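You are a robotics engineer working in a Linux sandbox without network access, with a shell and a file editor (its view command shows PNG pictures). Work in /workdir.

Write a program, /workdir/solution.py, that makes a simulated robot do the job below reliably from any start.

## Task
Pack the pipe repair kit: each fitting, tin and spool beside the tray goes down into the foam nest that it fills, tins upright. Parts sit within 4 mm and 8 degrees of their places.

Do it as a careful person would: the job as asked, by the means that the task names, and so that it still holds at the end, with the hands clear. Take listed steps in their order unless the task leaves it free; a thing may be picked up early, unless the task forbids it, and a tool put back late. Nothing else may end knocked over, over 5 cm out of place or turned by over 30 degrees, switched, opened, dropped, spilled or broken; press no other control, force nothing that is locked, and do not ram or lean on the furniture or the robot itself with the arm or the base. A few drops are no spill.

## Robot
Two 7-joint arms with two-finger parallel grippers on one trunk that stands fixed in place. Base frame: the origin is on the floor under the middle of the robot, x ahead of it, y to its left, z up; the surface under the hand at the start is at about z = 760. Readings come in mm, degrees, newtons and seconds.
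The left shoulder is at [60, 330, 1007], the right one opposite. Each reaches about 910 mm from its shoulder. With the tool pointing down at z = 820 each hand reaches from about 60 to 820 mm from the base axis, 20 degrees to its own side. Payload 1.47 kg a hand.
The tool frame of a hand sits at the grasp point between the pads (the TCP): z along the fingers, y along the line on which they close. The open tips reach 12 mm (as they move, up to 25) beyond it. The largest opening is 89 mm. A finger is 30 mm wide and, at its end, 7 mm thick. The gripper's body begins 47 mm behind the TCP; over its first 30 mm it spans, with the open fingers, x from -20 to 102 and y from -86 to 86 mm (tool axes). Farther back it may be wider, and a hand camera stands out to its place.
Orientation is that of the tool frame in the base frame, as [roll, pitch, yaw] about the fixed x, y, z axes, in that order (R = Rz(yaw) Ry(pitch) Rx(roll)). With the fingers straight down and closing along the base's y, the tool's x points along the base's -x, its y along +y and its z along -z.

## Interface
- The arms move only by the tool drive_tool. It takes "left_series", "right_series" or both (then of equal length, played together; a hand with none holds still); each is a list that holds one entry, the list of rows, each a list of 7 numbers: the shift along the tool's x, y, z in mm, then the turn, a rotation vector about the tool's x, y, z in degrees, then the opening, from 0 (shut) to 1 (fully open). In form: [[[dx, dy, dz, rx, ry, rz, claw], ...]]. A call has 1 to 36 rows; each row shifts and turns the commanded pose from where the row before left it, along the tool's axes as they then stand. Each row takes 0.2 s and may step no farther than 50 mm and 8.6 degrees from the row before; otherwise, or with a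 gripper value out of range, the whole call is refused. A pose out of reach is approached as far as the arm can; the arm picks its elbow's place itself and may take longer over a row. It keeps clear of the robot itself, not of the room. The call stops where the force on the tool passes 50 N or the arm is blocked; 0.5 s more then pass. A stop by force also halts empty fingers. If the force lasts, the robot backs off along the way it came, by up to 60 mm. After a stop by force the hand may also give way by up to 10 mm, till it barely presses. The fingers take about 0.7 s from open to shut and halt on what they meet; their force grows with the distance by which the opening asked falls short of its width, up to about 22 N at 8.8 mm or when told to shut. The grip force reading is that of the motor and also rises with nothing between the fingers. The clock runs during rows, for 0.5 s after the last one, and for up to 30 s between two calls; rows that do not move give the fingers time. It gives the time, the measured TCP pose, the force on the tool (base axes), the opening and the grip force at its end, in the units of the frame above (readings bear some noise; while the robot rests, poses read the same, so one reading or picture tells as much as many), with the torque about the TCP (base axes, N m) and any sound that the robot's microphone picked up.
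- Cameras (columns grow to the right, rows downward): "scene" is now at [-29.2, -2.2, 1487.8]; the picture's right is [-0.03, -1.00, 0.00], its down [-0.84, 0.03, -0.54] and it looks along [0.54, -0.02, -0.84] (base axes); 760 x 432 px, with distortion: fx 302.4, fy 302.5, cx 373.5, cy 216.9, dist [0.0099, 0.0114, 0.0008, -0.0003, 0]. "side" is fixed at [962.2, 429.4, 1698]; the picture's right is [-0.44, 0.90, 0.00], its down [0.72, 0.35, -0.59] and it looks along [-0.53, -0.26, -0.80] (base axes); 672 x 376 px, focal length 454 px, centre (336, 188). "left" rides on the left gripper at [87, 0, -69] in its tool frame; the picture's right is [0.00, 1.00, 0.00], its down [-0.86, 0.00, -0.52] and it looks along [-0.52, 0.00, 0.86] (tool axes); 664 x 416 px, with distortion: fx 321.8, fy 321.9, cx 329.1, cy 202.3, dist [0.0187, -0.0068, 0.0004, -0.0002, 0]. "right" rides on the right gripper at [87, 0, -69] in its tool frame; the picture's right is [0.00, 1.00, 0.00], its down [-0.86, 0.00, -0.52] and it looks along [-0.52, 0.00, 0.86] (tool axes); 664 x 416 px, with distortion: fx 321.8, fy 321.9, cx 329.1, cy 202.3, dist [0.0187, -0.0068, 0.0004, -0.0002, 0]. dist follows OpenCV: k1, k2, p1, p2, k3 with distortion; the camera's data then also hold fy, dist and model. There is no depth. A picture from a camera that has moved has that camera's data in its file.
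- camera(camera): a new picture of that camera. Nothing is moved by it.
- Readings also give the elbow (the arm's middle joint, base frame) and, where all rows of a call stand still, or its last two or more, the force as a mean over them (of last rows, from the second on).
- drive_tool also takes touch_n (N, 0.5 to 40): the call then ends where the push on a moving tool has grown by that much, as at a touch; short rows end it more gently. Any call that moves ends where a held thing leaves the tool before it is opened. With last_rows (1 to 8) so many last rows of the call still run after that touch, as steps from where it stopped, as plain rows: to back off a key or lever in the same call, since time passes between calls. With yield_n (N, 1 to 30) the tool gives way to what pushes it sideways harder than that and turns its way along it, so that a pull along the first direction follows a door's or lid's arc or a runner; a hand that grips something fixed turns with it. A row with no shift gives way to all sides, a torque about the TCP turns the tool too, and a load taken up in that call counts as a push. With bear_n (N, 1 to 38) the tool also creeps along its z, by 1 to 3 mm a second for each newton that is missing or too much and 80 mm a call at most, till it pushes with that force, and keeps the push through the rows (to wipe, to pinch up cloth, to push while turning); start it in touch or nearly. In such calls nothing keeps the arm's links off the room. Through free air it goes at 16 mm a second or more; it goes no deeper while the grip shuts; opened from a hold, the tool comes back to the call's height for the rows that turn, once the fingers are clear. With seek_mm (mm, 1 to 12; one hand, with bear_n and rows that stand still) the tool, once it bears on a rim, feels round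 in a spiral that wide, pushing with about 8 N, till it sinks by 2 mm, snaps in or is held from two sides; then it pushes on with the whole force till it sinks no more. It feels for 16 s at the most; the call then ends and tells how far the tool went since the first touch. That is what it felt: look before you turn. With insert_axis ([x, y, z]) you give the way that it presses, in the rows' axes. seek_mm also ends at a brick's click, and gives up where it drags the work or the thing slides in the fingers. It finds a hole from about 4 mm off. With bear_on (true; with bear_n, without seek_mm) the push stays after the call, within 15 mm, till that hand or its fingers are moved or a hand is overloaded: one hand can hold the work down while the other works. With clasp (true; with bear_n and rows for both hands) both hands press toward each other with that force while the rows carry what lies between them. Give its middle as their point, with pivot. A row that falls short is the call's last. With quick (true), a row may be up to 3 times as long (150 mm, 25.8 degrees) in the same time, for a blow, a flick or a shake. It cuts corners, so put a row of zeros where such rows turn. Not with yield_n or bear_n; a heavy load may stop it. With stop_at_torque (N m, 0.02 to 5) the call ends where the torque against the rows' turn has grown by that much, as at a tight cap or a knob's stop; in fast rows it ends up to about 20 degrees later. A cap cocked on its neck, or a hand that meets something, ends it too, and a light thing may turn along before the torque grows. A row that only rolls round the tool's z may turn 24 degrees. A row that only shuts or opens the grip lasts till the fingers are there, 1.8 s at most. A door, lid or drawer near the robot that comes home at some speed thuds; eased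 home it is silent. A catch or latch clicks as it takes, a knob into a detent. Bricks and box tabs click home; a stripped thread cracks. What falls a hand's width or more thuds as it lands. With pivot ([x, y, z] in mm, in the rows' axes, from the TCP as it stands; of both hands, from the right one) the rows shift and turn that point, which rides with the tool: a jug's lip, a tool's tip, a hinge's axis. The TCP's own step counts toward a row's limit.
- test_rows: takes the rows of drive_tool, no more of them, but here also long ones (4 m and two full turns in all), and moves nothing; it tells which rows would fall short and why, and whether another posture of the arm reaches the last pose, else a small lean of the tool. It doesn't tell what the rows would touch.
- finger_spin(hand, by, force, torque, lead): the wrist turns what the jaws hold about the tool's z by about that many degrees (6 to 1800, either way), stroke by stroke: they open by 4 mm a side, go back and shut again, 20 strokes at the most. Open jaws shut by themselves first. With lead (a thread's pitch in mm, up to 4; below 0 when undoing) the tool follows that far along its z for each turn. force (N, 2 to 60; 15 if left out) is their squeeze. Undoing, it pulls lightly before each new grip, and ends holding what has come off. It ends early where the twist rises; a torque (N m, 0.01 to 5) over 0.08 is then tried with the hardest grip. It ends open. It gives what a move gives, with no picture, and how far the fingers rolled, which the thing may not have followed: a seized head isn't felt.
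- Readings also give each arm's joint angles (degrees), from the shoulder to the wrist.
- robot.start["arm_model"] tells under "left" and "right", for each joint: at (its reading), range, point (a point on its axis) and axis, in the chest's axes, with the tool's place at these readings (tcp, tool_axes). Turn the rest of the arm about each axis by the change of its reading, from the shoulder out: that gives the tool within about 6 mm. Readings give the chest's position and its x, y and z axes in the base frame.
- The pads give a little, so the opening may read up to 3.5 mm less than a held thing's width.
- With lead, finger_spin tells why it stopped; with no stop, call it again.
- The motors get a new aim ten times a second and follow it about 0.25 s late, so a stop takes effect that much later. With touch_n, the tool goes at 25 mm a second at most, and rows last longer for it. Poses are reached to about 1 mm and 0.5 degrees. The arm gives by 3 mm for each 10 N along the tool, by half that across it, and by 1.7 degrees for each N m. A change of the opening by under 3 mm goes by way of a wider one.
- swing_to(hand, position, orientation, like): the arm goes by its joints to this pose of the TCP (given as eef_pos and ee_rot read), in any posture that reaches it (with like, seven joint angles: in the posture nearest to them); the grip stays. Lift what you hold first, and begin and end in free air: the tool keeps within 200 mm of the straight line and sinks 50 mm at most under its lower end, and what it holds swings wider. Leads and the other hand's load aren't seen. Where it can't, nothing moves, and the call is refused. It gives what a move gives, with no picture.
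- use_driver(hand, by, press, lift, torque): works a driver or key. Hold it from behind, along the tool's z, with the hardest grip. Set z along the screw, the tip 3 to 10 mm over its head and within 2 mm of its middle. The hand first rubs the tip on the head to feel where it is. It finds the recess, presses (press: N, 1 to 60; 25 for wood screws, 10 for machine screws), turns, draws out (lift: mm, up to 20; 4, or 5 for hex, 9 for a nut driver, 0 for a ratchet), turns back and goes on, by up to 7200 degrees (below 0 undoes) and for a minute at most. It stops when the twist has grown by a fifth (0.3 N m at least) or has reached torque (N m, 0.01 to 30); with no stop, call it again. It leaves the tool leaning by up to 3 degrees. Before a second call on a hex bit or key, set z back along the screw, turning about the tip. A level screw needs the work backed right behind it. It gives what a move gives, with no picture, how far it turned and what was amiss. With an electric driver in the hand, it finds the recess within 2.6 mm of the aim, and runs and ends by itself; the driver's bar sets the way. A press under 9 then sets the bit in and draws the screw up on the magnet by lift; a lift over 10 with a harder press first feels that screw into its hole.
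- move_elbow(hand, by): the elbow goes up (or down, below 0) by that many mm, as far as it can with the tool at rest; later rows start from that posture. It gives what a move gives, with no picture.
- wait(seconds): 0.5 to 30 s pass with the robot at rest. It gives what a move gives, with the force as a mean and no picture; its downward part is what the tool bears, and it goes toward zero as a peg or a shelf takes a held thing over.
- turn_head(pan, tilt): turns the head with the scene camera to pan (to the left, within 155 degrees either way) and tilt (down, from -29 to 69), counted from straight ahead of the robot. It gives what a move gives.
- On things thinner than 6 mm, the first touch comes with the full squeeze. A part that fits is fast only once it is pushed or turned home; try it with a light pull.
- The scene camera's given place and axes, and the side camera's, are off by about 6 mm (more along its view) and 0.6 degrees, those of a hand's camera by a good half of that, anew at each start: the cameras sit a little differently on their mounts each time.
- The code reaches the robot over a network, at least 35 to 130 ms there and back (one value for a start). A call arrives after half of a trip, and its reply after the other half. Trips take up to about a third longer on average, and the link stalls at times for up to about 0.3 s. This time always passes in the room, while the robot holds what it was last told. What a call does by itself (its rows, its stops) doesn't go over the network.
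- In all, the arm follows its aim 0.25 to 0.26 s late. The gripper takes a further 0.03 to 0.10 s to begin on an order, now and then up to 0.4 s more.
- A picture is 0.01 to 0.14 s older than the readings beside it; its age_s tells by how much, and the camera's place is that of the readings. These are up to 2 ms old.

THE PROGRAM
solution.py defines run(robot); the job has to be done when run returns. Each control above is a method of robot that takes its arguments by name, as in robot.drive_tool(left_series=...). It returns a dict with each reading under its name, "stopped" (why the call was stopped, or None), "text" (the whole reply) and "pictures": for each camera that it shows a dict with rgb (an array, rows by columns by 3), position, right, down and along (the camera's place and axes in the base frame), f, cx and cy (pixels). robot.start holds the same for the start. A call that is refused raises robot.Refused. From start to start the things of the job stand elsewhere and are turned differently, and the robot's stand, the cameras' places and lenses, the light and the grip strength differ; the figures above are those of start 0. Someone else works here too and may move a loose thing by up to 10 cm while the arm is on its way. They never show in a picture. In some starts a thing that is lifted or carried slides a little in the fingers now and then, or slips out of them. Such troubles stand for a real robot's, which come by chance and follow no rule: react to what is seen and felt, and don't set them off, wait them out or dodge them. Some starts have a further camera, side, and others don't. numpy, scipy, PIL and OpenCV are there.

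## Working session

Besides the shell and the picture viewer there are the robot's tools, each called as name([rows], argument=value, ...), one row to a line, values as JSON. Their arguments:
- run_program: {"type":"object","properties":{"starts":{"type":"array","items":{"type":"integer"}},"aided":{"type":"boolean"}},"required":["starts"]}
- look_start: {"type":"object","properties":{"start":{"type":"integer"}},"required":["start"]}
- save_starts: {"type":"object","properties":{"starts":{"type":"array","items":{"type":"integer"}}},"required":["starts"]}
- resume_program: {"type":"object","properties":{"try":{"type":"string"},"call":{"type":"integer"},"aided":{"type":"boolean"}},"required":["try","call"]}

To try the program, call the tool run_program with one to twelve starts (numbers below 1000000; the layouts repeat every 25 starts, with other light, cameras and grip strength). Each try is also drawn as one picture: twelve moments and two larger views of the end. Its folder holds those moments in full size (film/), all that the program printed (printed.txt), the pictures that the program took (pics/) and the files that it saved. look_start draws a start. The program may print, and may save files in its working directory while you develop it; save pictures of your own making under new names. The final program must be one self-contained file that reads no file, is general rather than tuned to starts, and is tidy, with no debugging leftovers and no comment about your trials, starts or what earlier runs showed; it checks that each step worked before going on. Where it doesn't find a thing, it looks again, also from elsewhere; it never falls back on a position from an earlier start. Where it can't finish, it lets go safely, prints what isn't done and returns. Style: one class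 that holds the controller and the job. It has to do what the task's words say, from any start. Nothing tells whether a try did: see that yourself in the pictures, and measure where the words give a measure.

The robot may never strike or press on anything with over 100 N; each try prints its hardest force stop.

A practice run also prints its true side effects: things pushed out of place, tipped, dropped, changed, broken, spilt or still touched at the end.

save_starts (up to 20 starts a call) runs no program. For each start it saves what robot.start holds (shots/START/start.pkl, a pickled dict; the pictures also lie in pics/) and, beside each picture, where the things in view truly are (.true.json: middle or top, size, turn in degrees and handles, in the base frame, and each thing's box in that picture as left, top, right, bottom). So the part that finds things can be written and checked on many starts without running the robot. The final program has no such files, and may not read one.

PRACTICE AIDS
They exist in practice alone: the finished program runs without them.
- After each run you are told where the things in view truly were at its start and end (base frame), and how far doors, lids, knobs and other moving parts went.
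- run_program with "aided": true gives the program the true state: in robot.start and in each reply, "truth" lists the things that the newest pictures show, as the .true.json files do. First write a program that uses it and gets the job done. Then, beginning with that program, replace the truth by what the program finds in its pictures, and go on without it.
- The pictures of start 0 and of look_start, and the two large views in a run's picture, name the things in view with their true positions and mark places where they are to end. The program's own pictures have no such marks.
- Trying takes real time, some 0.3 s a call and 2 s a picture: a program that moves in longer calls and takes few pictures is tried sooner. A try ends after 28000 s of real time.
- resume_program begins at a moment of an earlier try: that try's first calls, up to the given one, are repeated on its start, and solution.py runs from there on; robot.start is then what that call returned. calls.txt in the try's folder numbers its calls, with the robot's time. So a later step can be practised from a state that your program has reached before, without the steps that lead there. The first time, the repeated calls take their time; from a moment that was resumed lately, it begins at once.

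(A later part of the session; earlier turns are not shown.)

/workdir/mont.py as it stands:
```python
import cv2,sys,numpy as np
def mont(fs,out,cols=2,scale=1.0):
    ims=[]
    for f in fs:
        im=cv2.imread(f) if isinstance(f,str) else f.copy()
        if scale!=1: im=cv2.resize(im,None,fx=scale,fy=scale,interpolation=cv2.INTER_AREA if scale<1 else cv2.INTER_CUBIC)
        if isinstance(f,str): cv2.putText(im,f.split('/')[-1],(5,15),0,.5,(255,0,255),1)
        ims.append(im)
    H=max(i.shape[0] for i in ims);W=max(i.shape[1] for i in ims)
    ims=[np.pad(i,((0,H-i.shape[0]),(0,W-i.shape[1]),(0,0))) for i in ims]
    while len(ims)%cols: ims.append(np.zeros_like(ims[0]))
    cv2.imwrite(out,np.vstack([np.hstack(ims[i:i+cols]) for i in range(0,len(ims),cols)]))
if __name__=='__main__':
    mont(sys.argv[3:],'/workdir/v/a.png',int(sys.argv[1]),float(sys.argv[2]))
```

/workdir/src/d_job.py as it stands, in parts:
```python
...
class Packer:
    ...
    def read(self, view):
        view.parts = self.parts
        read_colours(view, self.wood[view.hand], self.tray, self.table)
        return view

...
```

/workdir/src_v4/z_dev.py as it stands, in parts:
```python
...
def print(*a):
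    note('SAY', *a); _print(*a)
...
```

```bash
cd /workdir; sed -n 821,1220p solution.py
```

```text
def identify(views, blob, taken, kinds):
    """Fits of these kinds, upright on the table, in all views to what a blob shows in one."""
    guesses = [guess for kind in kinds for guess in upright_guesses(kind)]
    ranked, fits = guess_poses(blob.view, taken, blob.middle, guesses), []
    for score, kind, T in ranked:
        if score <= 0.45 * ranked[0][0] or len(fits) == 8:
            break
        rivals = [fit for fit in fits if fit.kind is kind]
        if len(rivals) < 2 and not any(abs(untwist(inv(fit.T) @ T)[5]) < 20 for fit in rivals):
            fits.append(fit_part(views, kind, fit_part([blob.view], kind, T, reaches=(6, 4)).T, reaches=(5, 3, 2)))
    return fits


def identify_fallen(views, blob, taken, kinds):
    """Fits of these kinds, lying any way round on the table or the tray, to what a blob shows."""
    height = TABLE + FOAM_TOP * on_tray(blob.view.tray, blob.place)
    guesses, fits = [guess for kind in kinds for guess in tumbled_guesses(kind, height)], []
    for kind, T in distinct(guess_poses(blob.view, taken, blob.middle, guesses), 14):
        ray = apply(T, kind.shape.centre) - blob.view.T[:3, 3]
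        T = max((pose(ray / ray[2] * dz) @ T for dz in (0, -15, -8, 8, 16)),
                key=lambda T: sum(colour_fit(view, kind, T)[0] for view in views))
        fit = fit_part(views, kind, T, TUMBLED, reaches=(8, 6, 4, 3, 2))
        T = settled(kind, fit.T)
        if lowest(kind, T) > TABLE - 3:
            fits.append(fit_part(views, kind, T, reaches=(3, 2)))
    return fits


def right_way_round(views, cap):
    """The fit of a cap, turned over if the other end is the open one: there the rim is lighter than what it rings."""
    kind, votes = cap.kind, 0.0
    for view, (height, side) in product(views, ((0, -1), (kind.height, 1))):
        pixels = project(view, apply(cap.T, [lathe((height, radius)) for radius in (12.1, 8.5)]))
        facing = side * cap.T[:3, 2] @ unit(view.T[:3, 3] - apply(cap.T, (0, 0, height)))
        seen = (in_picture(view, pixels) & (sample(np.float32(view.finger_mask), pixels) == 0)).all(axis=0)
        if facing > 0.3 and seen.mean() > 0.5:
            rim, inside = sample(view.tint, pixels)[:, seen, 2]
            votes += side * facing * (ramp(np.median(rim - inside), 0.0, 0.16) - 0.5)
    if votes <= 0:
        return cap
    turned = fit_part(views, kind, cap.T @ pose((0, 0, kind.height), roll=180), TUMBLED, reaches=(3, 2))
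    return fit_part(views, kind, settled(kind, turned.T), reaches=(3, 2))


def blobs(view, mask):
    """The middles and areas (mm^2) of the mask's patches that are large enough for a part."""
    solid = cv2.morphologyEx(mask.astype(np.uint8), cv2.MORPH_CLOSE, np.ones((3, 3), np.uint8))
    count, _, stats, middles = cv2.connectedComponentsWithStats(cv2.morphologyEx(
        solid, cv2.MORPH_OPEN, np.ones((3, 3), np.uint8)))
    found = []
    for k in range(1, count):
        place = unproject(view, middles[k], TABLE + 20)
        area = stats[k, cv2.CC_STAT_AREA] * pixel_size(view, place) ** 2
        if area > 200:
            found.append(Record(view=view, area=area, middle=middles[k], place=place))
    return found


def covered(view, parts):
    return grown(silhouette(view, [(part.kind.shape, part.T) for part in parts]), 3)


def find_clutter(views, parts):
    """Points on whatever else lies on the table; while parts are missing, only beyond the work area."""
    grid = level_grid(6.0, TABLE + 10)
    votes, count = np.zeros((2, *grid.shape[:2]))
    for view in views:
        strange, seen = plan_view(view, view.unusual * ((view.ground == WOOD) & ~covered(view, parts)), grid)
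        votes += seen * strange
        count += seen
    return np.array([point for point in grid[votes > 0.6 * count]
                     if not wanted(parts) or shoulder_distance(point) > WORK_AREA]).reshape(-1, 3)


def find_parts(views, parts, clutter, fallen=False):
    """Adds to the parts those that the views show upright on the table; if asked, also those that have fallen."""
    def clearest(blob):
        free = cv2.distanceTransform(np.pad(~blob.view.finger_mask, 1).astype(np.uint8), cv2.DIST_L2, 3)
        room = free[round(blob.middle[1]) + 1, round(blob.middle[0]) + 1] * pixel_size(blob.view, blob.place)
        return (norm(blob.place[:2] - blob.view.T[:2, 3]) - min(blob.area, 600)) / 20 - min(room, 50)

    def unexplained(view):
        return (view.unusual > 0.5) & ((view.ground == WOOD) | (fallen & (view.ground > WOOD))) & ~covered(view, parts)

    def new(fit):
        return (fit.kind.name in wanted(parts) and not any(clash(fit, part) for part in parts)
                and (fit.quality > 0.8 or (norm((clutter - middle_of(fit))[:, :2], axis=1) < 15).sum() < 3))

    doubtful, tried, count = [], [], -1
    while count < len(parts) and wanted(parts):
        count = len(parts)
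        for blob in sorted((blob for view in views for blob in blobs(view, unexplained(view))), key=clearest):
            taken = covered(blob.view, parts)
            if (taken[round(blob.middle[1]), round(blob.middle[0])] or not wanted(parts)
                    or shoulder_distance(blob.place) > WORK_AREA + 125 * fallen
                    or sum(norm(place - blob.place) < 35 for place in tried) >= 3):
                continue
            tried.append(blob.place)
            kinds = [KINDS[name] for name in (wanted(parts) if fallen else KINDS)]
            fits = [] if on_tray(blob.view.tray, blob.place) else identify(views, blob, taken, kinds)
            if fallen:
                fits += identify_fallen(views, blob, taken, kinds)
            fit = max(fits, key=lambda fit: fit.score, default=None)
            if fit and fallen and fit.kind.name == "cap":
                fit = right_way_round(views, fit)
            if fit and new(fit):
                (parts if fit.quality > 0.65 and fit.shown > 0.8 else doubtful).append(fit)
    for fit in sorted(doubtful, key=lambda fit: -fit.score):
        if fit.quality > 0.45 and fit.shown > 0.5 and shoulder_distance(middle_of(fit)) < WORK_AREA and new(fit):
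            parts.append(fit)
# ------------------------------------------------------------------ the arms

HANDS = ("left", "right")
SIDE = {"left": 1, "right": -1}
OTHER = {"left": "right", "right": "left"}
SHOULDER = {hand: np.array([60.0, 330.0 * SIDE[hand], 1007.0]) for hand in HANDS}
CAMERA, CAMERA_PITCH = np.array([87.0, 0.0, -69.0]), 31.0
DOWN = pose(roll=180)
SWING_HEIGHT = TABLE + 165


def tool_pose(at, yaw, lean=0.0):
    """Fingers down, the camera on the side of yaw; with lean the fingers point toward that side."""
    return pose(at, yaw, -lean) @ DOWN


def viewpoint(target, yaw, lean, distance, above=0.0):
    """The tool pose from which the hand's camera sees the target, by that angle above its picture's middle."""
    return tool_pose(target, yaw, lean) @ pose(-CAMERA - distance * pose(pitch=above - CAMERA_PITCH)[:3, 2])


def tool_yaw(tool):
    return heading(tool[:, 1]) + 90


def lean_of(tool):
    return 180 - tilt(tool)


def azimuth(hand, point):
    return heading(point - SHOULDER[hand])


def shoulder_distance(point):
    return min(norm(point[:2] - shoulder[:2]) for shoulder in SHOULDER.values())


def wrist_turn(hand, tool):
    return wrap(tool_yaw(tool) - azimuth(hand, tool[:3, 3]))


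def in_reach(hand, tool):
    """Whether the wrist is neither too far from its shoulder nor too near, nor bent too far, and clear of the trunk."""
    tcp, flange = apply(tool, [(0, 0, 0), (0, 0, -247)]) - SHOULDER[hand]
    wrist = norm(flange - 76 * unit(flange - (flange @ tool[:3, 2]) * tool[:3, 2]))
    return ((140 if lean_of(tool) < 30 else 260) < wrist < 645 and tool[:2, 2] @ unit(tcp[:2]) > -0.5
            and abs(wrist_turn(hand, tool)) < (150 if wrist > 200 else 100)
            and all(x > 0.35 * (-SIDE[hand] * y - 150) for x, y, _ in (tcp, flange)))


def aloft(tool, height=SWING_HEIGHT):
    return raised(tool, max(height - tool[2, 3], 0))


def path(hand, start, goal, stride):
    """Steps on the straight way to the goal, along which the wrist stays clear of its stop."""
    turns = wrist_turn(hand, start), wrist_turn(hand, goal)
    leans = [pose(yaw=-tool_yaw(T)) @ pose(-T[:3, 3]) @ T for T in (start, goal)]
    bend = untwist(inv(leans[0]) @ leans[1])
    for count in range(1, 200):
        poses = [start]
        for t in np.arange(1, count + 1) / count:
            t = 0.5 * t + 0.5 * t * t * (3 - 2 * t)
            at = start[:3, 3] + t * (goal[:3, 3] - start[:3, 3])
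            yaw = azimuth(hand, at) + turns[0] + t * (turns[1] - turns[0])
            poses.append(pose(at, yaw) @ leans[0] @ twist(t * bend))
        steps = np.array([untwist(inv(a) @ b) for a, b in zip(poses, poses[1:])])
        if norm(steps[:, :3], axis=1).max() <= stride and norm(steps[:, 3:], axis=1).max() <= 8.4:
            break
    return list(steps)


def loop(radius):
    """Steps out to a small circle across the tool, round it and back to its middle."""
    angles = np.linspace(0, 2 * np.pi, round(6 + 4 * radius))
    points = np.pad(radius * np.column_stack([np.cos(angles), np.sin(angles)]), ((1, 1), (0, 4)))
    return list(np.diff(points, axis=0))


def twins(kind, T):
    """The poses that look the same as T; for a part that lies on its side, also those with its ends swapped."""
    ends = [np.eye(4)] + ([kind.flipped] if kind.flipped is not None and tilt(T) > 45 else [])
    return np.array([T @ end @ pose(yaw=yaw) for end in ends for yaw in np.arange(0, 360, 360 / (kind.turns or 24))])


def make_hold(tool, width, depth, cost):
    """A way to hold a part, from the pose in its frame of the line between the pads, which the tips pass by depth."""
    approach = min(width + 16, FULL_OPENING)
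    return Record(tool=tool @ pose((0, 0, depth - tip_length(width))), cost=cost, width=width, approach=approach,
                  back=pose((0, 0, -140 if approach > width + 10 else -80)),
                  corners=np.concatenate([hand_corners(np.eye(4), opening) for opening in (width, approach)]))


@cache
def holds(name, leaning=False):
    """Ways to hold a kind of part, cheapest first: from above or, if asked, from any side."""
    kind, found = KINDS[name], []
    rises = (0, 5, -5, -10) if kind.flipped is None else (0, 5)
    variants = list(product(range(-180, 180, 10), rises, (12, 8, 5, 1))) if leaning else [(0, 0, 5)]
    for x, y, closing, width, height in kind.grips:
        for turn, (lean, rise, depth) in product((90, -90) if kind.turns % 2 else (90,), variants):
            cost = 2.0 * (width > kind.grips[0][3]) + abs(lean) / 60 + abs(rise) / 8 + abs(9 - depth) / 4
            found.append(make_hold(tool_pose((x, y, height + 5 + rise), closing + turn, lean), width, depth, cost))
    if leaning and kind.turns in (0, 6):
        # Only the ends of a round part can be gripped when it lies in a groove.
        for way, turn, depth in product(range(0, 60, 10), (0, 180), (8, 1, -2, -4, -6.5)):
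            tool = pose((0, 0, kind.height / 2), way, roll=90) @ pose(yaw=turn)
            found.append(make_hold(tool, kind.height, depth, 2 - depth / 10))
    return sorted(found, key=lambda hold: hold.cost)

# ------------------------------------------------------------------ the job


class Trouble(Exception):
    """A step did not work; the hand has to let go and look again."""


class Packer:
    """Keeps a map of the tray and the parts, and packs one part after another with whichever hand reaches it."""

    def __init__(self, robot):
        self.robot, self.reading = robot, robot.start
        self.claw = {hand: 1.0 for hand in HANDS}
        self.aim = {hand: self.tool(hand) for hand in HANDS}
        self.mount, self.wood = {}, {}      # for each hand camera: its offset, and the table's colour in it
        self.tray = self.table = None
        self.parts = []
        self.clutter = np.zeros((0, 3))     # points on things that don't belong to the kit
        self.parked = set()
        self.tries = {name: 9 + 3 * sum(kind.name == name for kind, _ in NESTS) for name in KINDS}
        self.failed = []                    # the tool poses of the grips that came to nothing

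    # ---- moving

    def tool(self, hand):
        return pose(self.reading[hand + "_eef_pos"], *self.reading[hand + "_ee_rot"][::-1])

    def opening(self, hand):
        return self.reading[hand + "_width"]

    def drive(self, hand, steps, **limits):
        """Plays the steps and keeps track of the commanded pose; gives the reason if they were cut short."""
        rows = [[*map(float, step), self.claw[hand]] for step in steps]
        for first in range(0, len(rows), 36):
            self.reading = self.robot.drive_tool(**{hand + "_series": [rows[first:first + 36]]}, **limits)
            if self.reading["stopped"]:
                break
        tool, stopped = self.tool(hand), self.reading["stopped"]
        aims = list(accumulate(map(twist, steps), np.matmul, initial=self.aim[hand]))
        aim = aims[-1]
        if stopped:
            aim = min(aims, key=lambda aim: norm(aim - tool))
            aim = raised(aim, (tool - aim)[2, 3])
        tracked = norm((aim - tool)[:3, 3]) < 6 and "bear_n" not in limits and "measured" not in (stopped or "")
        self.aim[hand] = aim if tracked else tool
        return stopped

    def steps(self, hand, goals, stride):
        """The steps through the poses, with a pause at each."""
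        legs = zip((self.aim[hand], *goals), goals)
        return [step for start, goal in legs for step in path(hand, start, goal, stride) + [np.zeros(6)]]

    def move(self, hand, *goals, stride=45.0):
        """Goes through the poses in free air."""
        stopped = self.drive(hand, self.steps(hand, goals, stride))
        if stopped:
            raise Trouble(stopped)

    def feel(self, hand, *goals, stride=5.0, force=4.0):
        """Goes slowly through the poses; tells whether something stopped the hand on the way."""
        return bool(self.drive(hand, self.steps(hand, goals, stride)[:-1], touch_n=force))

    def grip(self, hand, opening):
        self.claw[hand] = min(opening / FULL_OPENING, 1.0)
        self.drive(hand, [np.zeros(6)])

    def rise(self, hand, height=SWING_HEIGHT):
        below = height - self.aim[hand][2, 3]
        if below > 8:
            self.drive(hand, self.steps(hand, [raised(self.aim[hand], below)], 45))

    def swing(self, hand, goal):
        """Takes the hand to a pose high over the table, with the elbow up; tells whether it got there."""
        self.rise(hand)
        side = SIDE[hand]
        like = [-side * azimuth(hand, goal[:3, 3]), 0, 0, 115, 0, 65, side * wrist_turn(hand, goal)]
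        angles = Rotation.from_matrix(goal[:3, :3]).as_euler("xyz", degrees=True)
        try:
            self.reading = self.robot.swing_to(hand=hand, position=goal[:3, 3].tolist(),
                                               orientation=angles.tolist(), like=like)
            self.aim[hand] = self.tool(hand) if self.reading["stopped"] else goal
        except self.robot.Refused:
            self.drive(hand, self.steps(hand, [goal], 45))
        return norm(untwist(inv(goal) @ self.tool(hand))) < 8

    def park(self, hand):
        if hand not in self.parked:
            self.swing(hand, tool_pose((300, 520 * SIDE[hand], 1000), 100 * SIDE[hand]))
            self.parked.add(hand)

    def use(self, hand):
        """Clears the table for this hand."""
        self.park(OTHER[hand])
        self.parked.discard(hand)

    # ---- seeing

    def picture(self, hand):
        self.reading = {**self.reading, **self.robot.camera(camera=hand)}
        view = make_view(self.reading["pictures"][hand], self.mount.get(hand, np.eye(4)))
        view.hand = hand
        return add_hand(view, self.tool(hand), self.opening(hand))

    def read(self, view):
        view.parts = self.parts
        read_colours(view, self.wood[view.hand], self.tray, self.table)
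        return view

    def look(self, hand):
        return self.read(self.picture(hand))

    def overviews(self):
        """Sets of pictures in which to look for the tray: those of the start, then new ones with the arms aside."""
        yield self.robot.start["pictures"].values()
        for pan in (0, 35, -35):
            for hand in HANDS:
                self.park(hand)
            self.reading = self.robot.turn_head(pan=pan, tilt=55)
            yield [self.robot.camera(camera="scene")["pictures"]["scene"]]

    def tour(self, hand, ahead=0):
        """Pictures of the tray from several sides and of this hand's half of the table."""
        side, middle = SIDE[hand], self.tray[:3, 3] + (ahead, 0, 0)
        stops = [(middle, -90 * side, 30, 340), (middle, 0, 0, 260), (middle, 0, 30, 350)]
        stops += [((middle[0], side * y, TABLE), 90 * side, 30, 350)
                  for y in np.linspace(180, np.clip(side * middle[1] + 450, 400, 520), 3)]
        return self.pictures(hand, [viewpoint(*stop) for stop in stops])

    def pictures(self, hand, stops):
        self.use(hand)
        self.rise(hand)
        self.grip(hand, 0)
        views = []
        for stop in stops:
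            self.swing(hand, stop)
            views.append(self.picture(hand))
        return views

    def survey(self, overview):
        """Calibrates both hand cameras on the tray and maps table and parts; tells whether the tray was seen."""
        self.tray, self.mount, views = locate_tray([make_view(picture) for picture in overview]), {}, []
        if self.tray is None:
            return False
        for hand in HANDS:
            tour = self.tour(hand)
            rough = locate_tray(tour)
            self.tray, self.mount[hand], seen = calibrate(tour, self.tray if rough is None else rough)
            if seen < TRAY_SEEN:
                return False
            self.wood[hand] = wood_colour(tour, self.tray)
            views += tour
        self.table = table_outline(views, self.wood, self.tray)
        find_parts([self.read(view) for view in views], self.parts, self.clutter)
        self.clutter = find_clutter(views, self.parts)
        return True

    def tray_in(self, views, tray):
        """The tray's pose near the given one as the views show it, and whether they show it clearly."""
        hidden = [view.finger_mask | grown(covered(view, self.parts), 4) for view in views]

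        def measure(T, reach):
            return [tray_edges(view, T, mask, reach) for view, mask in zip(views, hidden)]

        tray = align(measure, tray, tray, (3, 3, 0.3, 0.05, 0.05, 0.5), (10, 6, 3, 2))
        return tray, support(measure(tray, 3)) > TRAY_SEEN

    def follow_tray(self, views):
        """Keeps up with a tray that has been moved, and with the parts in it."""
        tray, clear = self.tray_in(views, self.tray)
        if not clear:
            rough = locate_tray(views)
            if rough is not None:
                tray, clear = self.tray_in(views, self.tray_in(views, rough)[0])
        if clear:
            tray = pose((*tray[:2, 3], TABLE), heading(tray[:, 0]))
            for part in self.parts:
                if part.nest is not None:
                    part.T = tray @ inv(self.tray) @ part.T
            self.tray = tray
```

```bash
cd /workdir; sed -n 1221,1604p solution.py
```

```text
    def forget(self, part):
        self.parts[:] = [other for other in self.parts if other is not part]

    def update(self, views):
        """Brings the map in line with the views: drops what they don't show and looks for what is missing."""
        self.follow_tray(views)
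        views = [self.read(view) for view in views]
        for packed in (False, True):
            count = len(self.parts)
            for part in [part for part in self.parts if packed == (part.nest is not None)]:
                fit = fit_part(views, part.kind, part.T, NESTED if packed else RESTING)
                if fit.shown > 0.9:
                    part.T = settled(part.kind, fit.T)
                    if (fit.support if packed else fit.quality) < 0.42:
                        self.forget(part)
            if not packed or len(self.parts) < count:
                find_parts(views, self.parts, self.clutter, fallen=True)
        for part in self.parts:
            part.nest = nest_of(self.tray, part.kind, part.T)

    def search(self, hand, point, distance=300):
        """Looks at a place from several sides."""
        stops = [viewpoint((*point[:2], TABLE + FOAM_TOP), azimuth(hand, point) + turn, lean, distance, 13)
                 for turn, lean in ((90, 0), (0, 0), (-90, 0), (0, 45), (45, 40), (-45, 40))]
        stops = [stop for stop in stops if in_reach(hand, stop)][:3]
        if stops:
            self.update(self.pictures(hand, stops))

    def sweep(self, ahead):
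        """Looks over the whole table again if a part is missing."""
        for hand in self.hands():
            if wanted(self.parts):
                self.update(self.tour(hand, ahead))

    # ---- planning

    def hands(self):
        """The hand at work first."""
        return sorted(HANDS, key=lambda hand: hand in self.parked)

    def obstacles(self, part):
        """Points on the tray and on the other parts."""
        clouds = [apply(other.T, other.kind.shape.cloud) for other in self.parts if other is not part]
        return np.concatenate(clouds + [apply(self.tray, TRAY_SHAPE.cloud)])

    def stances(self, hand, places, hold, in_nest=False):
        """Of the poses that a part may have, those in which the arm gets to the hold over table and tray."""
        tools = places @ hold.tool
        good = (tools[:, 2, 2] < -np.cos(np.radians(15 if in_nest else 76))) & (abs(tools[:, 2, 1]) < 0.5)
        if not in_nest:
            corners = hold.corners @ tools[good, :3, :3].transpose(0, 2, 1) + tools[good, None, :3, 3]
            good[good] = (corners[..., 2] > TABLE + np.where(on_tray(self.tray, corners), FOAM_TOP, 1.5)).all(axis=1)
        for place, tool in zip(places[good], tools[good]):
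            above = [raised(tool, 60)] if in_nest else [aloft(tool), aloft(tool @ hold.back)]
            if all(in_reach(hand, T) for T in [tool, *above]):
                yield place

    def clear(self, hand, part, places, hold, in_nest=False):
        """(cost, place, the wrist's turn) for those of the places where the hand touches nothing else."""
        opening, room = (hold.width + 7, 0.5) if in_nest else (hold.approach, 2.0)
        points = self.obstacles(part)
        points = points[points[:, 2] > TABLE + FOAM_TOP + 0.1] if in_nest else points
        found = []
        for place in places:
            tool = place @ hold.tool
            gap, turn = hand_gap(tool, opening, points), wrist_turn(hand, tool)
            failures = sum(norm(untwist(inv(tool) @ other)) < 25 for other in self.failed) if gap > room else 0
            if gap > room and failures < 4:
                across = max(-SIDE[hand] * azimuth(hand, tool[:3, 3]) - 45, 0) * lean_of(tool) / 200
                cost = 1.5 * max(room + 7 - gap, 0) + abs(turn) / 200 + 8 * abs(tool[2, 1]) + across + 3 * failures
                found.append((cost, place, turn))
        return found

    def plans(self, hand, part, targets, leaning=False):
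        """Some ways for the hand to take the part to one of the (nest, pose) targets."""
        found, now = [], wrist_turn(hand, self.tool(hand))
        sources, targets = twins(part.kind, part.T), [(nest, twins(part.kind, T)) for nest, T in targets]
        for hold in holds(part.kind.name, leaning):
            picks = list(self.stances(hand, sources, hold))
            if not picks or all(next(self.stances(hand, places, hold, nest is not None), None) is None
                                for nest, places in targets):
                continue
            picks = self.clear(hand, part, picks, hold)
            for nest, places in targets if picks else []:
                in_nest = nest is not None
                puts = self.clear(hand, part, self.stances(hand, places, hold, in_nest), hold, in_nest)
                for (pick_cost, source, pick_turn), (put_cost, place, put_turn) in product(picks, puts):
                    cost = (hold.cost + pick_cost + put_cost + abs(pick_turn - now) / 60
                            + abs(put_turn - pick_turn) / 40 + norm((place - source)[:2, 3]) / 200)
                    found.append(Record(cost=cost, hand=hand, part=part, hold=hold, source=source, place=place,
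                                        nest=nest, held=None, width=None))
            if len({id(plan.hold) for plan in found}) >= 4:
                break
        return found

    def free_nests(self, part):
        """The empty nests of the part's kind that no other part lies on."""
        nests = [(k, self.tray @ T) for k, (kind, T) in enumerate(NESTS) if kind is part.kind]
        return [(k, T) for k, T in nests if not any(
            clash(Record(kind=part.kind, T=raised(T, lift)), other)
            for other in self.parts if other is not part for lift in (0, 20))]

    def free_spots(self, part, hands, radius, nearest):
        """A few clear places beside or before the tray that these hands reach, nearest to the part first."""
        spots, others = [], self.obstacles(part)[:, :2]
        for spot in sorted(level_grid(10.0, TABLE).reshape(-1, 3), key=lambda spot: norm(spot - middle_of(part))):
            if (len(spots) < 6 and spot[0] < self.tray[0, 3] + TRAY_HALF[0]
                    and all(nearest < norm((spot - SHOULDER[hand])[:2]) < 670 for hand in hands)
                    and cv2.pointPolygonTest(np.float32(self.table), spot[:2], True) > radius + 30
                    and not on_tray(self.tray, spot, radius + 15) and all(norm(other - spot) > 70 for other in spots)
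                    and (norm(others - spot[:2], axis=1) > radius + 20).all()):
                spots.append(spot)
        return spots

    def direct_plan(self, parts):
        """The best way to take one of the parts straight to a nest, with the hand at work if it can."""
        for hand in self.hands():
            plans = [plan for part in parts for plan in self.plans(hand, part, self.free_nests(part))]
            if plans:
                return min(plans, key=lambda plan: plan.cost + plan.part.kind.height / 4)
        return None

    def table_plans(self, part, rests, shared=False, room=0, nearest=250):
        """Ways to set the part down in one of these attitudes (if shared: for both hands), cheapest first."""
        kind, plans = part.kind, []
        rests = [laid(kind, rest @ pose(-kind.shape.centre), TABLE) for rest in rests]
        radius = max(norm(apply(rest, kind.shape.corners)[:, :2], axis=1).max() for rest in rests)
        for hand in HANDS:
            spots = self.free_spots(part, HANDS if shared else [hand], radius + room, nearest)
            targets = [(None, pose(spot * (1, 1, 0)) @ rest) for spot in spots for rest in rests]
            plans += self.plans(hand, part, targets, leaning=True)
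        return sorted(plans, key=lambda plan: plan.cost + lean_of(plan.source @ plan.hold.tool) / 20)

    def halfway_plan(self, part, rests, goals):
        """A way to lay the part in the open in one of the rests, from which it can be turned to one of the goals."""
        places, actual = {}, part.T
        for plan in self.table_plans(part, rests, room=35, nearest=380):
            places.setdefault(tuple(np.round([*plan.place[:3, 2], *plan.place[:2, 3] / 40])), plan)
        for plan in list(places.values())[:20]:
            part.T = plan.place
            onward = self.table_plans(part, goals)
            part.T = actual
            if onward:
                return plan
        return None

    def relay_plan(self, part):
        """A way to stand the part on the table; failing that, to lay it on its side or to set it upside down."""
        upright = [np.eye(4)]
        plans = self.table_plans(part, upright, shared=True)
        if not plans and not standing(part):
            plans = self.table_plans(part, upright)
        if plans or standing(part):
            return plans[0] if plans else None
        roll = 113 if part.kind.name == "valve" else 90          # the valve rolls on till its handle bears
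        lying = [pose(yaw=yaw, roll=roll) for yaw in range(0, 360, 45)]
        return self.halfway_plan(part, lying, upright) or self.halfway_plan(part, [pose(roll=180)], lying)

    def next_plan(self):
        """Fallen parts are dealt with first, then the low ones, then the tall ones."""
        loose = [part for part in self.parts if part.nest is None and self.tries[part.kind.name] > 0]
        ranks = [1 + (part.kind.height > 40) if standing(part) else 0 for part in loose]
        for rank in range(3):
            group = [part for part, its in zip(loose, ranks) if its == rank]
            plan = self.direct_plan(group)
            for part in group:
                if plan is None and (rank == 0 or self.free_nests(part)):
                    plan = self.relay_plan(part)
            if plan:
                return plan
        return None

    # ---- handling

    def holding(self, plan):
        """Whether the fingers are still as far apart as when they gripped the part."""
        return plan.held is not None and abs(self.opening(plan.hand) - plan.width) < 6

    def descend(self, hand, goal, opening):
        """Goes straight to the goal, slowly once the hand is as low as the parts; tells whether it got there."""
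        start = self.aim[hand]
        way = (goal - start)[:3, 3]
        room = min(hand_corners(start, opening)[:, 2].min() - (TABLE + TALLEST + 8), -way[2])
        if room > 10:
            self.move(hand, pose(-way * (1 + room / way[2])) @ goal)
        if -way[2] - room > 1:
            self.feel(hand, goal)
        return norm((self.tool(hand) - goal)[:3, 3]) < 3.5

    def pick(self, plan):
        """Grips the part and notes its pose in the tool frame."""
        hand, part, hold = plan.hand, plan.part, plan.hold
        kind, T = part.kind, plan.source
        standoff = T @ hold.tool @ hold.back
        self.use(hand)
        if not self.swing(hand, aloft(standoff)):
            raise Trouble(f"the arm does not get over the {kind.name}")
        self.claw[hand] = hold.approach / FULL_OPENING
        if standoff[2, 3] < SWING_HEIGHT - 20 and not self.descend(hand, standoff, hold.approach):
            raise Trouble(f"the hand met something on its way to the {kind.name}")
        view = self.look(hand)
        fit = fit_part([view], kind, fit_part([view], kind, T, SLIDING, reaches=(8, 5, 3)).T, reaches=(4, 3, 2))
        if max(fit.quality, fit.support) < 0.4:
            raise Trouble(f"the {kind.name} is not where it was seen")
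        part.T = plan.source = T = fit.T
        if not self.descend(hand, T @ hold.tool, hold.approach):
            raise Trouble(f"the fingers met something beside the {kind.name}")
        self.grip(hand, 0)
        plan.width = self.opening(hand)
        if not -4 < plan.width - hold.width < (3 if standing(part) else 10):
            raise Trouble(f"the fingers did not close on the {kind.name}")
        view = self.look(hand)
        centred = view.tool @ inv(hold.tool)
        centred = raised(centred, (T - centred)[2, 3])
        middle = apply(centred, kind.shape.centre)
        fit = fit_held(view, kind, centred, RESTING, pose(middle, tool_yaw(view.tool)), (3, 0, 0))
        if fit.match < 0.2 or norm(middle_of(fit) - middle) > 8:
            raise Trouble(f"the {kind.name} does not sit well in the fingers")
        part.T, plan.held = fit.T, inv(view.tool) @ fit.T

    def carry(self, plan):
        """Takes the part to just over its place, passing just over everything on the way."""
        hand, part = plan.hand, plan.part
        start, goal = self.aim[hand], plan.place @ inv(plan.held)
        if max(lean_of(start), lean_of(goal)) > 25:
            self.move(hand, aloft(start, SWING_HEIGHT + 20))
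            if not self.swing(hand, aloft(goal, SWING_HEIGHT + 20)):
                raise Trouble(f"the {part.kind.name} did not get over its place")
        else:
            way, top = goal[:2, 3] - start[:2, 3], TABLE + FOAM_TOP
            for other in self.parts:
                offset = middle_of(other)[:2] - start[:2, 3]
                aside = norm(offset - way * np.clip(offset @ way / (way @ way + 1), 0, 1))
                if other is not part and aside < other.kind.radius + max(part.kind.radius, plan.width / 2 + 20) + 15:
                    top = max(top, highest(other.kind, other.T))
            lifted = [raised(tool, top + 18 - lowest(part.kind, tool @ plan.held)) for tool in (start, goal)]
            self.move(hand, *lifted, stride=30)
        self.feel(hand, raised(goal, 10 if plan.nest is None else NEST_DEPTH + 9))

    def sight(self, plan):
        """From one picture: how the part now sits in the fingers, and where its nest is; None if that isn't seen."""
        part = plan.part
        if not self.holding(plan):
            raise Trouble(f"the {part.kind.name} has slipped out")
        view = self.look(plan.hand)
        part.T = view.tool @ plan.held
        part.T = fit_held(view, part.kind, part.T, (3, 0.5, 4, 0.5, 3, 1), view.tool @ pose((0, 0, 15)), (0, 0, 3.5)).T
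        plan.held = inv(view.tool) @ part.T
        if plan.nest is None:
            return plan.place
        tray, clear = self.tray_in([view], self.tray)
        return tray @ inv(self.tray) @ plan.place if clear else None

    def lower(self, plan, place):
        """Brings the part down, feeling round for its nest with a light push; tells whether it went in."""
        hand, goal = plan.hand, place @ inv(plan.held)
        if plan.nest is None:
            self.feel(hand, raised(goal, 6), raised(goal, -4), stride=3.0)
            return True

        def height():
            return (self.tool(hand) - goal)[2, 3]

        # A low part is home when the fingertips meet the foam; it drops the rest of the way.
        home = max(0, TABLE + FOAM_TOP - hand_corners(goal, plan.width)[:, 2].min())
        if home > NEST_DEPTH - 3.5:
            raise Trouble(f"the {plan.part.kind.name} has slid too far into the fingers")
        entered = (home + NEST_DEPTH) / 2
        self.feel(hand, raised(goal, NEST_DEPTH + 4), raised(goal, -3), stride=3.0)
        for radius in (1.0, 2.0, 3.0):
            rim = height()
            if rim < entered or not self.holding(plan):
                break
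            if rim > NEST_DEPTH + 7:
                raise Trouble(f"something lies in the way of the {plan.part.kind.name}")
            self.drive(hand, loop(radius), bear_n=3, yield_n=3)
            if height() < rim - 2:
                break
        if home + 2 < height() < NEST_DEPTH - 2.5:
            self.feel(hand, raised(self.aim[hand], -3 - height()), stride=3.0, force=8)
        return height() < entered

    def put(self, plan):
        """Lowers the part into its nest or onto the table, and lets go."""
        hand, part = plan.hand, plan.part
        for turn in (0, 0, 1, -1, 0):
            place = self.sight(plan)
            if place is None:
                before = self.tray
                self.rise(hand, SWING_HEIGHT + 80)
                part.T = self.tool(hand) @ plan.held
                self.follow_tray([self.picture(hand)])
                plan.place = self.tray @ inv(before) @ plan.place
                self.carry(plan)
                place = self.sight(plan)
                place = plan.place if place is None else place
            if self.lower(plan, place @ pose(yaw=turn * np.degrees(2.5 / part.kind.radius))):
                self.grip(hand, plan.width + (14 if plan.nest is None else 7))
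                part.T, part.nest, plan.held = place, plan.nest, None
                return
            self.move(hand, raised(self.aim[hand], 9))
        raise Trouble(f"the {part.kind.name} does not go down")

    def verify(self, plan):
        """Draws the hand back and checks that the part is where it was put."""
        hand, part = plan.hand, plan.part
        self.rise(hand)
        if lean_of(self.tool(hand)) > 15 or tilt(plan.source) > 15:
            self.forget(part)
            self.search(hand, middle_of(part))
            return
        view = self.picture(hand)
        if plan.nest is not None:
            self.follow_tray([view])
        fit = fit_part([self.read(view)], part.kind, part.T, RESTING if plan.nest is None else NESTED)
        T = settled(part.kind, fit.T)
        if fit.support < 0.5 or nest_of(self.tray, part.kind, T) != plan.nest:
            raise Trouble(f"the {part.kind.name} is not seen in its place")
        part.T = T

    def put_back(self, plan):
        """Sets a part that is still in the fingers down where it was picked up."""
        plan.place, plan.nest = plan.source, None
        try:
            self.carry(plan)
            self.put(plan)
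        except (Trouble, self.robot.Refused) as trouble:
            print(trouble)
            self.feel(plan.hand, raised(self.aim[plan.hand], TABLE - self.aim[plan.hand][2, 3]))

    def handle(self, plan):
        """Takes one part to its target; if a step fails, lets go safely and looks again."""
        hand, part = plan.hand, plan.part
        self.tries[part.kind.name] -= 1
        try:
            self.pick(plan)
            self.carry(plan)
            self.put(plan)
            self.verify(plan)
        except (Trouble, self.robot.Refused) as trouble:
            print(trouble)
            self.failed += [plan.source @ plan.hold.tool, plan.place @ plan.hold.tool]
            if self.holding(plan):
                self.put_back(plan)
            spot = middle_of(part)
            if plan.held is not None:
                back = plan.source[:3, 3] - self.tool(hand)[:3, 3]
                spot = self.tool(hand)[:3, 3] + back * min(1, 50 / norm(back))
            self.forget(part)
            self.grip(hand, max(plan.hold.approach, self.opening(hand)))
            self.search(hand, spot)
            self.sweep(0)

    # ---- the job

    def left_over(self):
        filled = [part.nest for part in self.parts]
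        return [kind.name for k, (kind, _) in enumerate(NESTS) if k not in filled]

    def pack(self):
        """Packs what it finds, inspects the tray, and goes round again while a nest is empty."""
        if not any(self.survey(overview) for overview in self.overviews()):
            raise Trouble("the tray is not to be seen")
        for ahead in (60, -60, 120):
            self.sweep(ahead)
            while plan := self.next_plan():
                self.handle(plan)
            self.search(self.hands()[0], self.tray[:3, 3], 360)
            if not self.left_over():
                break

    def run(self):
        try:
            self.pack()
        except (Trouble, self.robot.Refused) as trouble:
            print(trouble)
        for hand in HANDS:
            self.park(hand)
        left = self.left_over()
        print("not packed: " + ", ".join(left) if left else "all parts are in their nests")


def run(robot):
    Packer(robot).run()
```

```bash
cd /workdir; for s in 100 101 102 103 104 105 106 107 108 109 110 111; do echo "== $s: $(tr '\n' '|' < runs/017_start$s/printed.txt)"; python - <<E
import glob,re
c=[l.split() for l in open('runs/017_start$s/calls.txt') if l[0].isdigit()]
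seq=''.join({'drive_tool':'d','camera':'C','swing_to':'S','turn_head':'h'}[x[3]] for x in c)
pics=sorted(p for p in glob.glob('runs/017_start$s/pics/*.png') if '/000_' not in p)
for m in re.finditer('SCSCSC',seq):
    n=seq[:m.start()].count('C')
    if m.start()>35 and m.end()<len(seq)-3: print('  search at call',m.start(),c[m.start()][1],'s', [p.split('/')[-1] for p in pics[n-2:n+3]], seq[m.start()-12:m.start()])
E
done
```

```text
== 100: the fingers did not close on the coupling|all parts are in their nests|
  search at call 201 374.4 s ['227_left.png', '229_left.png', '238_left.png', '240_left.png', '242_left.png'] dddCSCdddddd
== 101: all parts are in their nests|
== 102: the fingers did not close on the cross|stopped in row 7 (right hand): the held thing left the tool; the commanded pose is now the measured one|all parts are in their nests|
  search at call 118 207.6 s ['133_right.png', '136_right.png', '145_right.png', '147_right.png', '149_right.png'] dddCSCdddddd
  search at call 216 402.6 s ['243_right.png', '247_right.png', '254_right.png', '256_right.png', '258_right.png'] CSSCdddCdddd
== 103: the fingers did not close on the plug|all parts are in their nests|
  search at call 145 254.2 s ['164_left.png', '166_left.png', '175_left.png', '177_left.png', '179_left.png'] dddCSCdddddd
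== 104: all parts are in their nests|
== 105: all parts are in their nests|
== 106: the fingers did not close on the cap|all parts are in their nests|
  search at call 51 106.1 s ['054_right.png', '057_right.png', '067_right.png', '069_right.png', '072_right.png'] dddCSCdddddd
== 107: stopped in row 7 (left hand): the held thing left the tool; the commanded pose is now the measured one|all parts are in their nests|
  search at call 161 292.4 s ['182_left.png', '186_left.png', '193_left.png', '195_left.png', '197_left.png'] dCSCdddCdddd
  search at call 181 343.8 s ['204_left.png', '209_left.png', '215_left.png', '217_left.png', '219_left.png'] dddCdSdCdddd
  search at call 201 394.2 s ['226_left.png', '231_left.png', '237_left.png', '239_left.png', '241_left.png'] dddCdSdCdddd
== 108: the fingers did not close on the elbow|all parts are in their nests|
  search at call 104 181.1 s ['117_right.png', '120_right.png', '129_right.png', '131_right.png', '133_right.png'] dddCSCdddddd
== 109: the fingers did not close on the cap|all parts are in their nests|
  search at call 65 118.9 s ['070_right.png', '072_right.png', '082_right.png', '085_right.png', '087_right.png'] dddCSCdddddd
== 110: all parts are in their nests|
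== 111: all parts are in their nests|
```

```bash
cd /workdir; python - <<'E'
from mont import mont
L=[(100,['229_left','238_left','240_left']),(102,['136_right','145_right','147_right']),(103,['166_left','175_left','177_left']),(106,['057_right','067_right','069_right']),(108,['120_right','129_right','131_right']),(109,['072_right','082_right','085_right'])]
mont([f'runs/017_start{s}/pics/{p}.png' for s,ps in L for p in ps],'v/e1.png',3,0.65)
L=[(102,['243_right','247_right','256_right']),(107,['182_left','186_left','195_left']),(107,['204_left','209_left','217_left']),(107,['226_left','231_left','239_left'])]
mont([f'runs/017_start{s}/pics/{p}.png' for s,ps in L for p in ps],'v/e2.png',3,0.65)
E
```

```text
(no output)
```

View /workdir/v/e1.png

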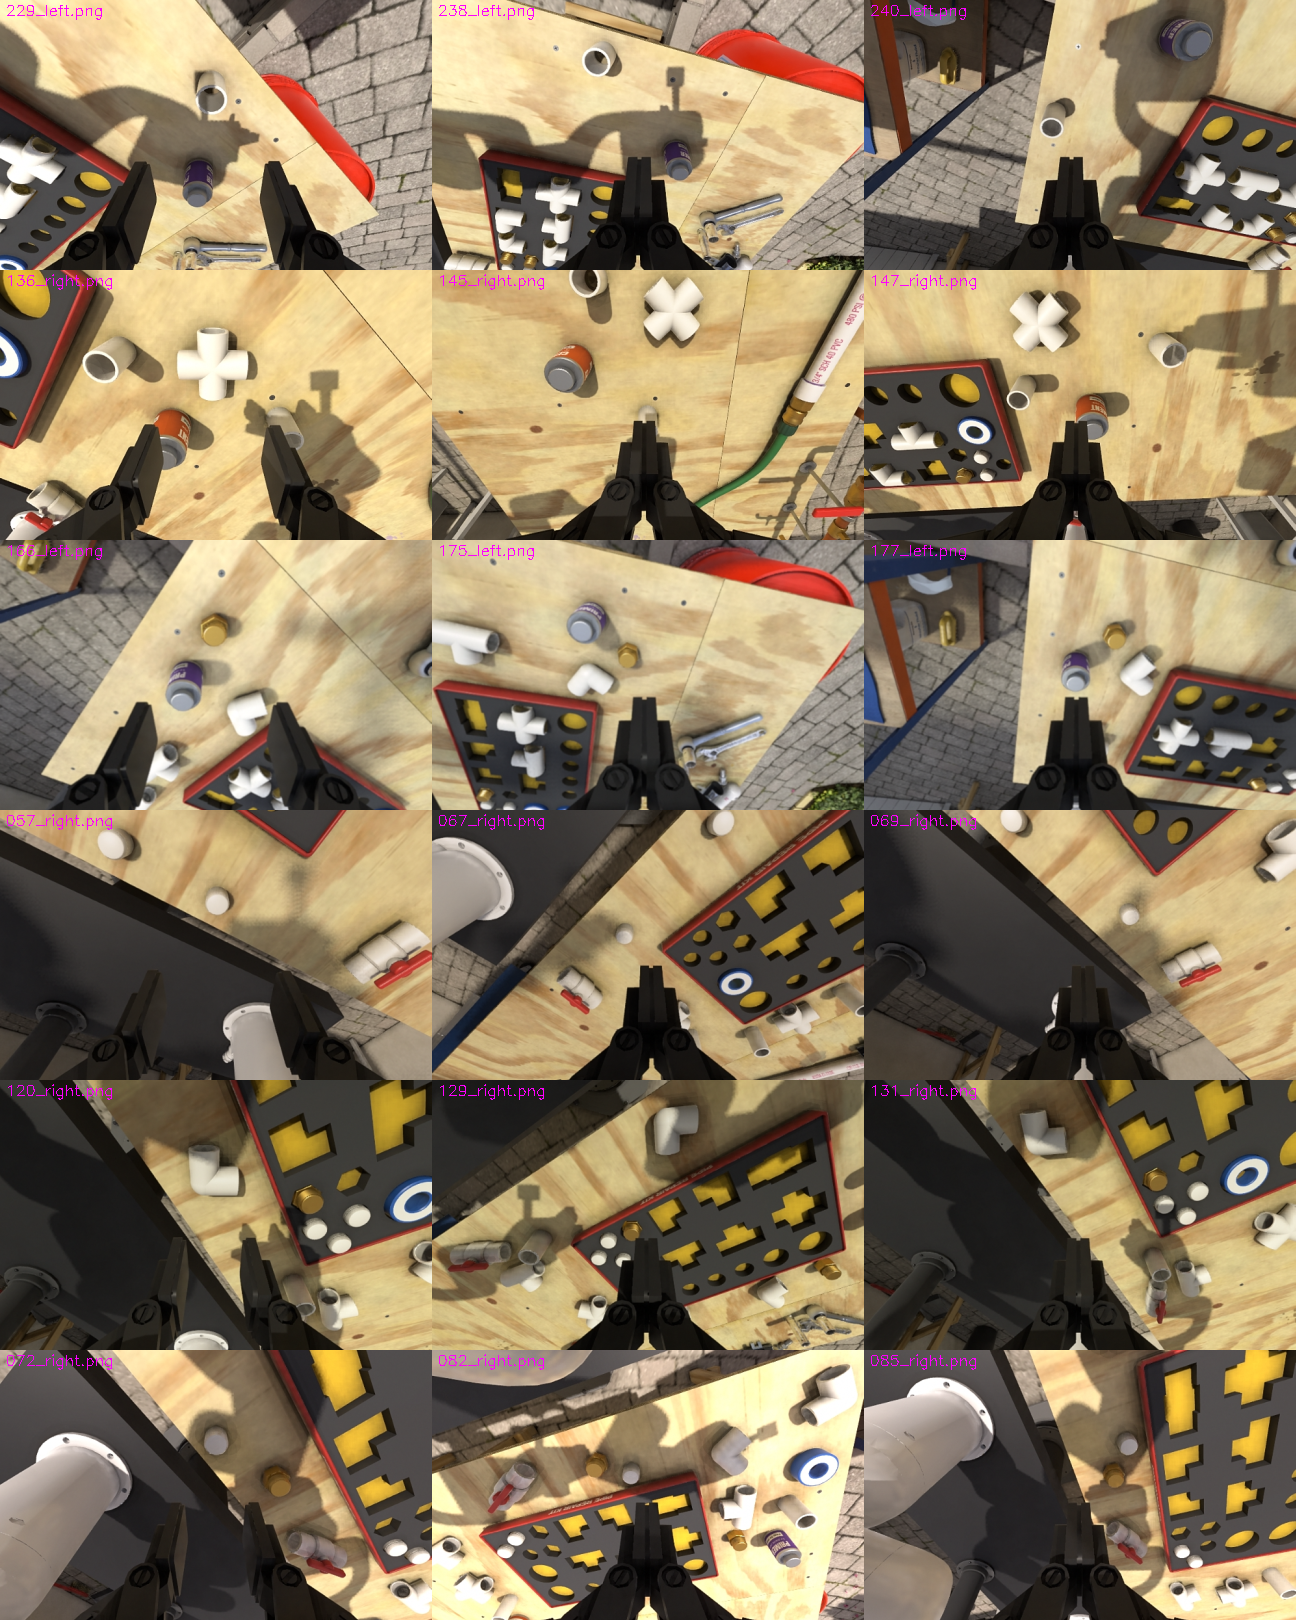

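View /workdir/v/e2.png

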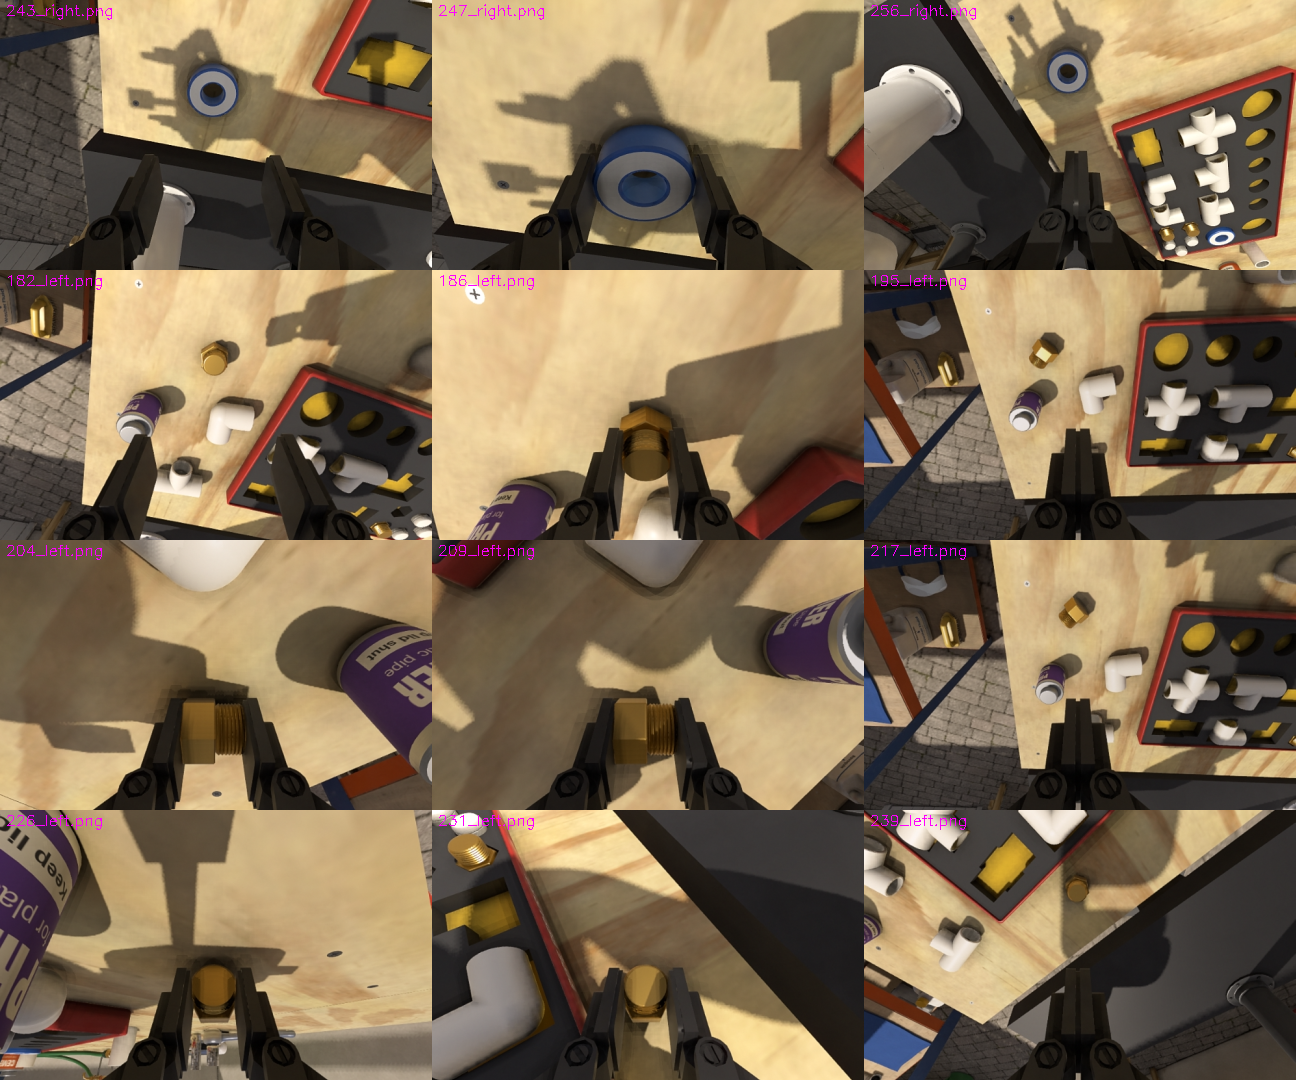

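```bash
cd /workdir; cat final.sh; tail -c 120 src/b_vision.py | cat -A | tail -3; head -2 src/c_arm.py; tail -c 120 src/c_arm.py | cat -A | tail -3; head -3 src/d_job.py
cp solution.py v/solution_017.py
printf '\n\n' >> src/b_vision.py; printf '\n' >> src/c_arm.py; ./final.sh; diff v/solution_017.py solution.py; python - <<'E'
import ast
print(ast.dump(ast.parse(open('/workdir/solution.py').read()))==ast.dump(ast.parse(open('/workdir/v/solution_017.py').read())))
E
```

```text
#!/bin/bash
cd /workdir; cat src/a_geom.py src/b_vision.py src/c_arm.py src/d_job.py | grep -v 'note(' > solution.py; python -c "import solution"
 0.45 and fit.shown > 0.5 and shoulder_distance(middle_of(fit)) < WORK_AREA and new(fit):$
            parts.append(fit)$
# ------------------------------------------------------------------ the arms

found.append(make_hold(tool, kind.height, depth, 2 - depth / 10))$
    return sorted(found, key=lambda hold: hold.cost)$
$
# ------------------------------------------------------------------ the job


930a931,932
> 
> 
1039a1042
> 
True
```

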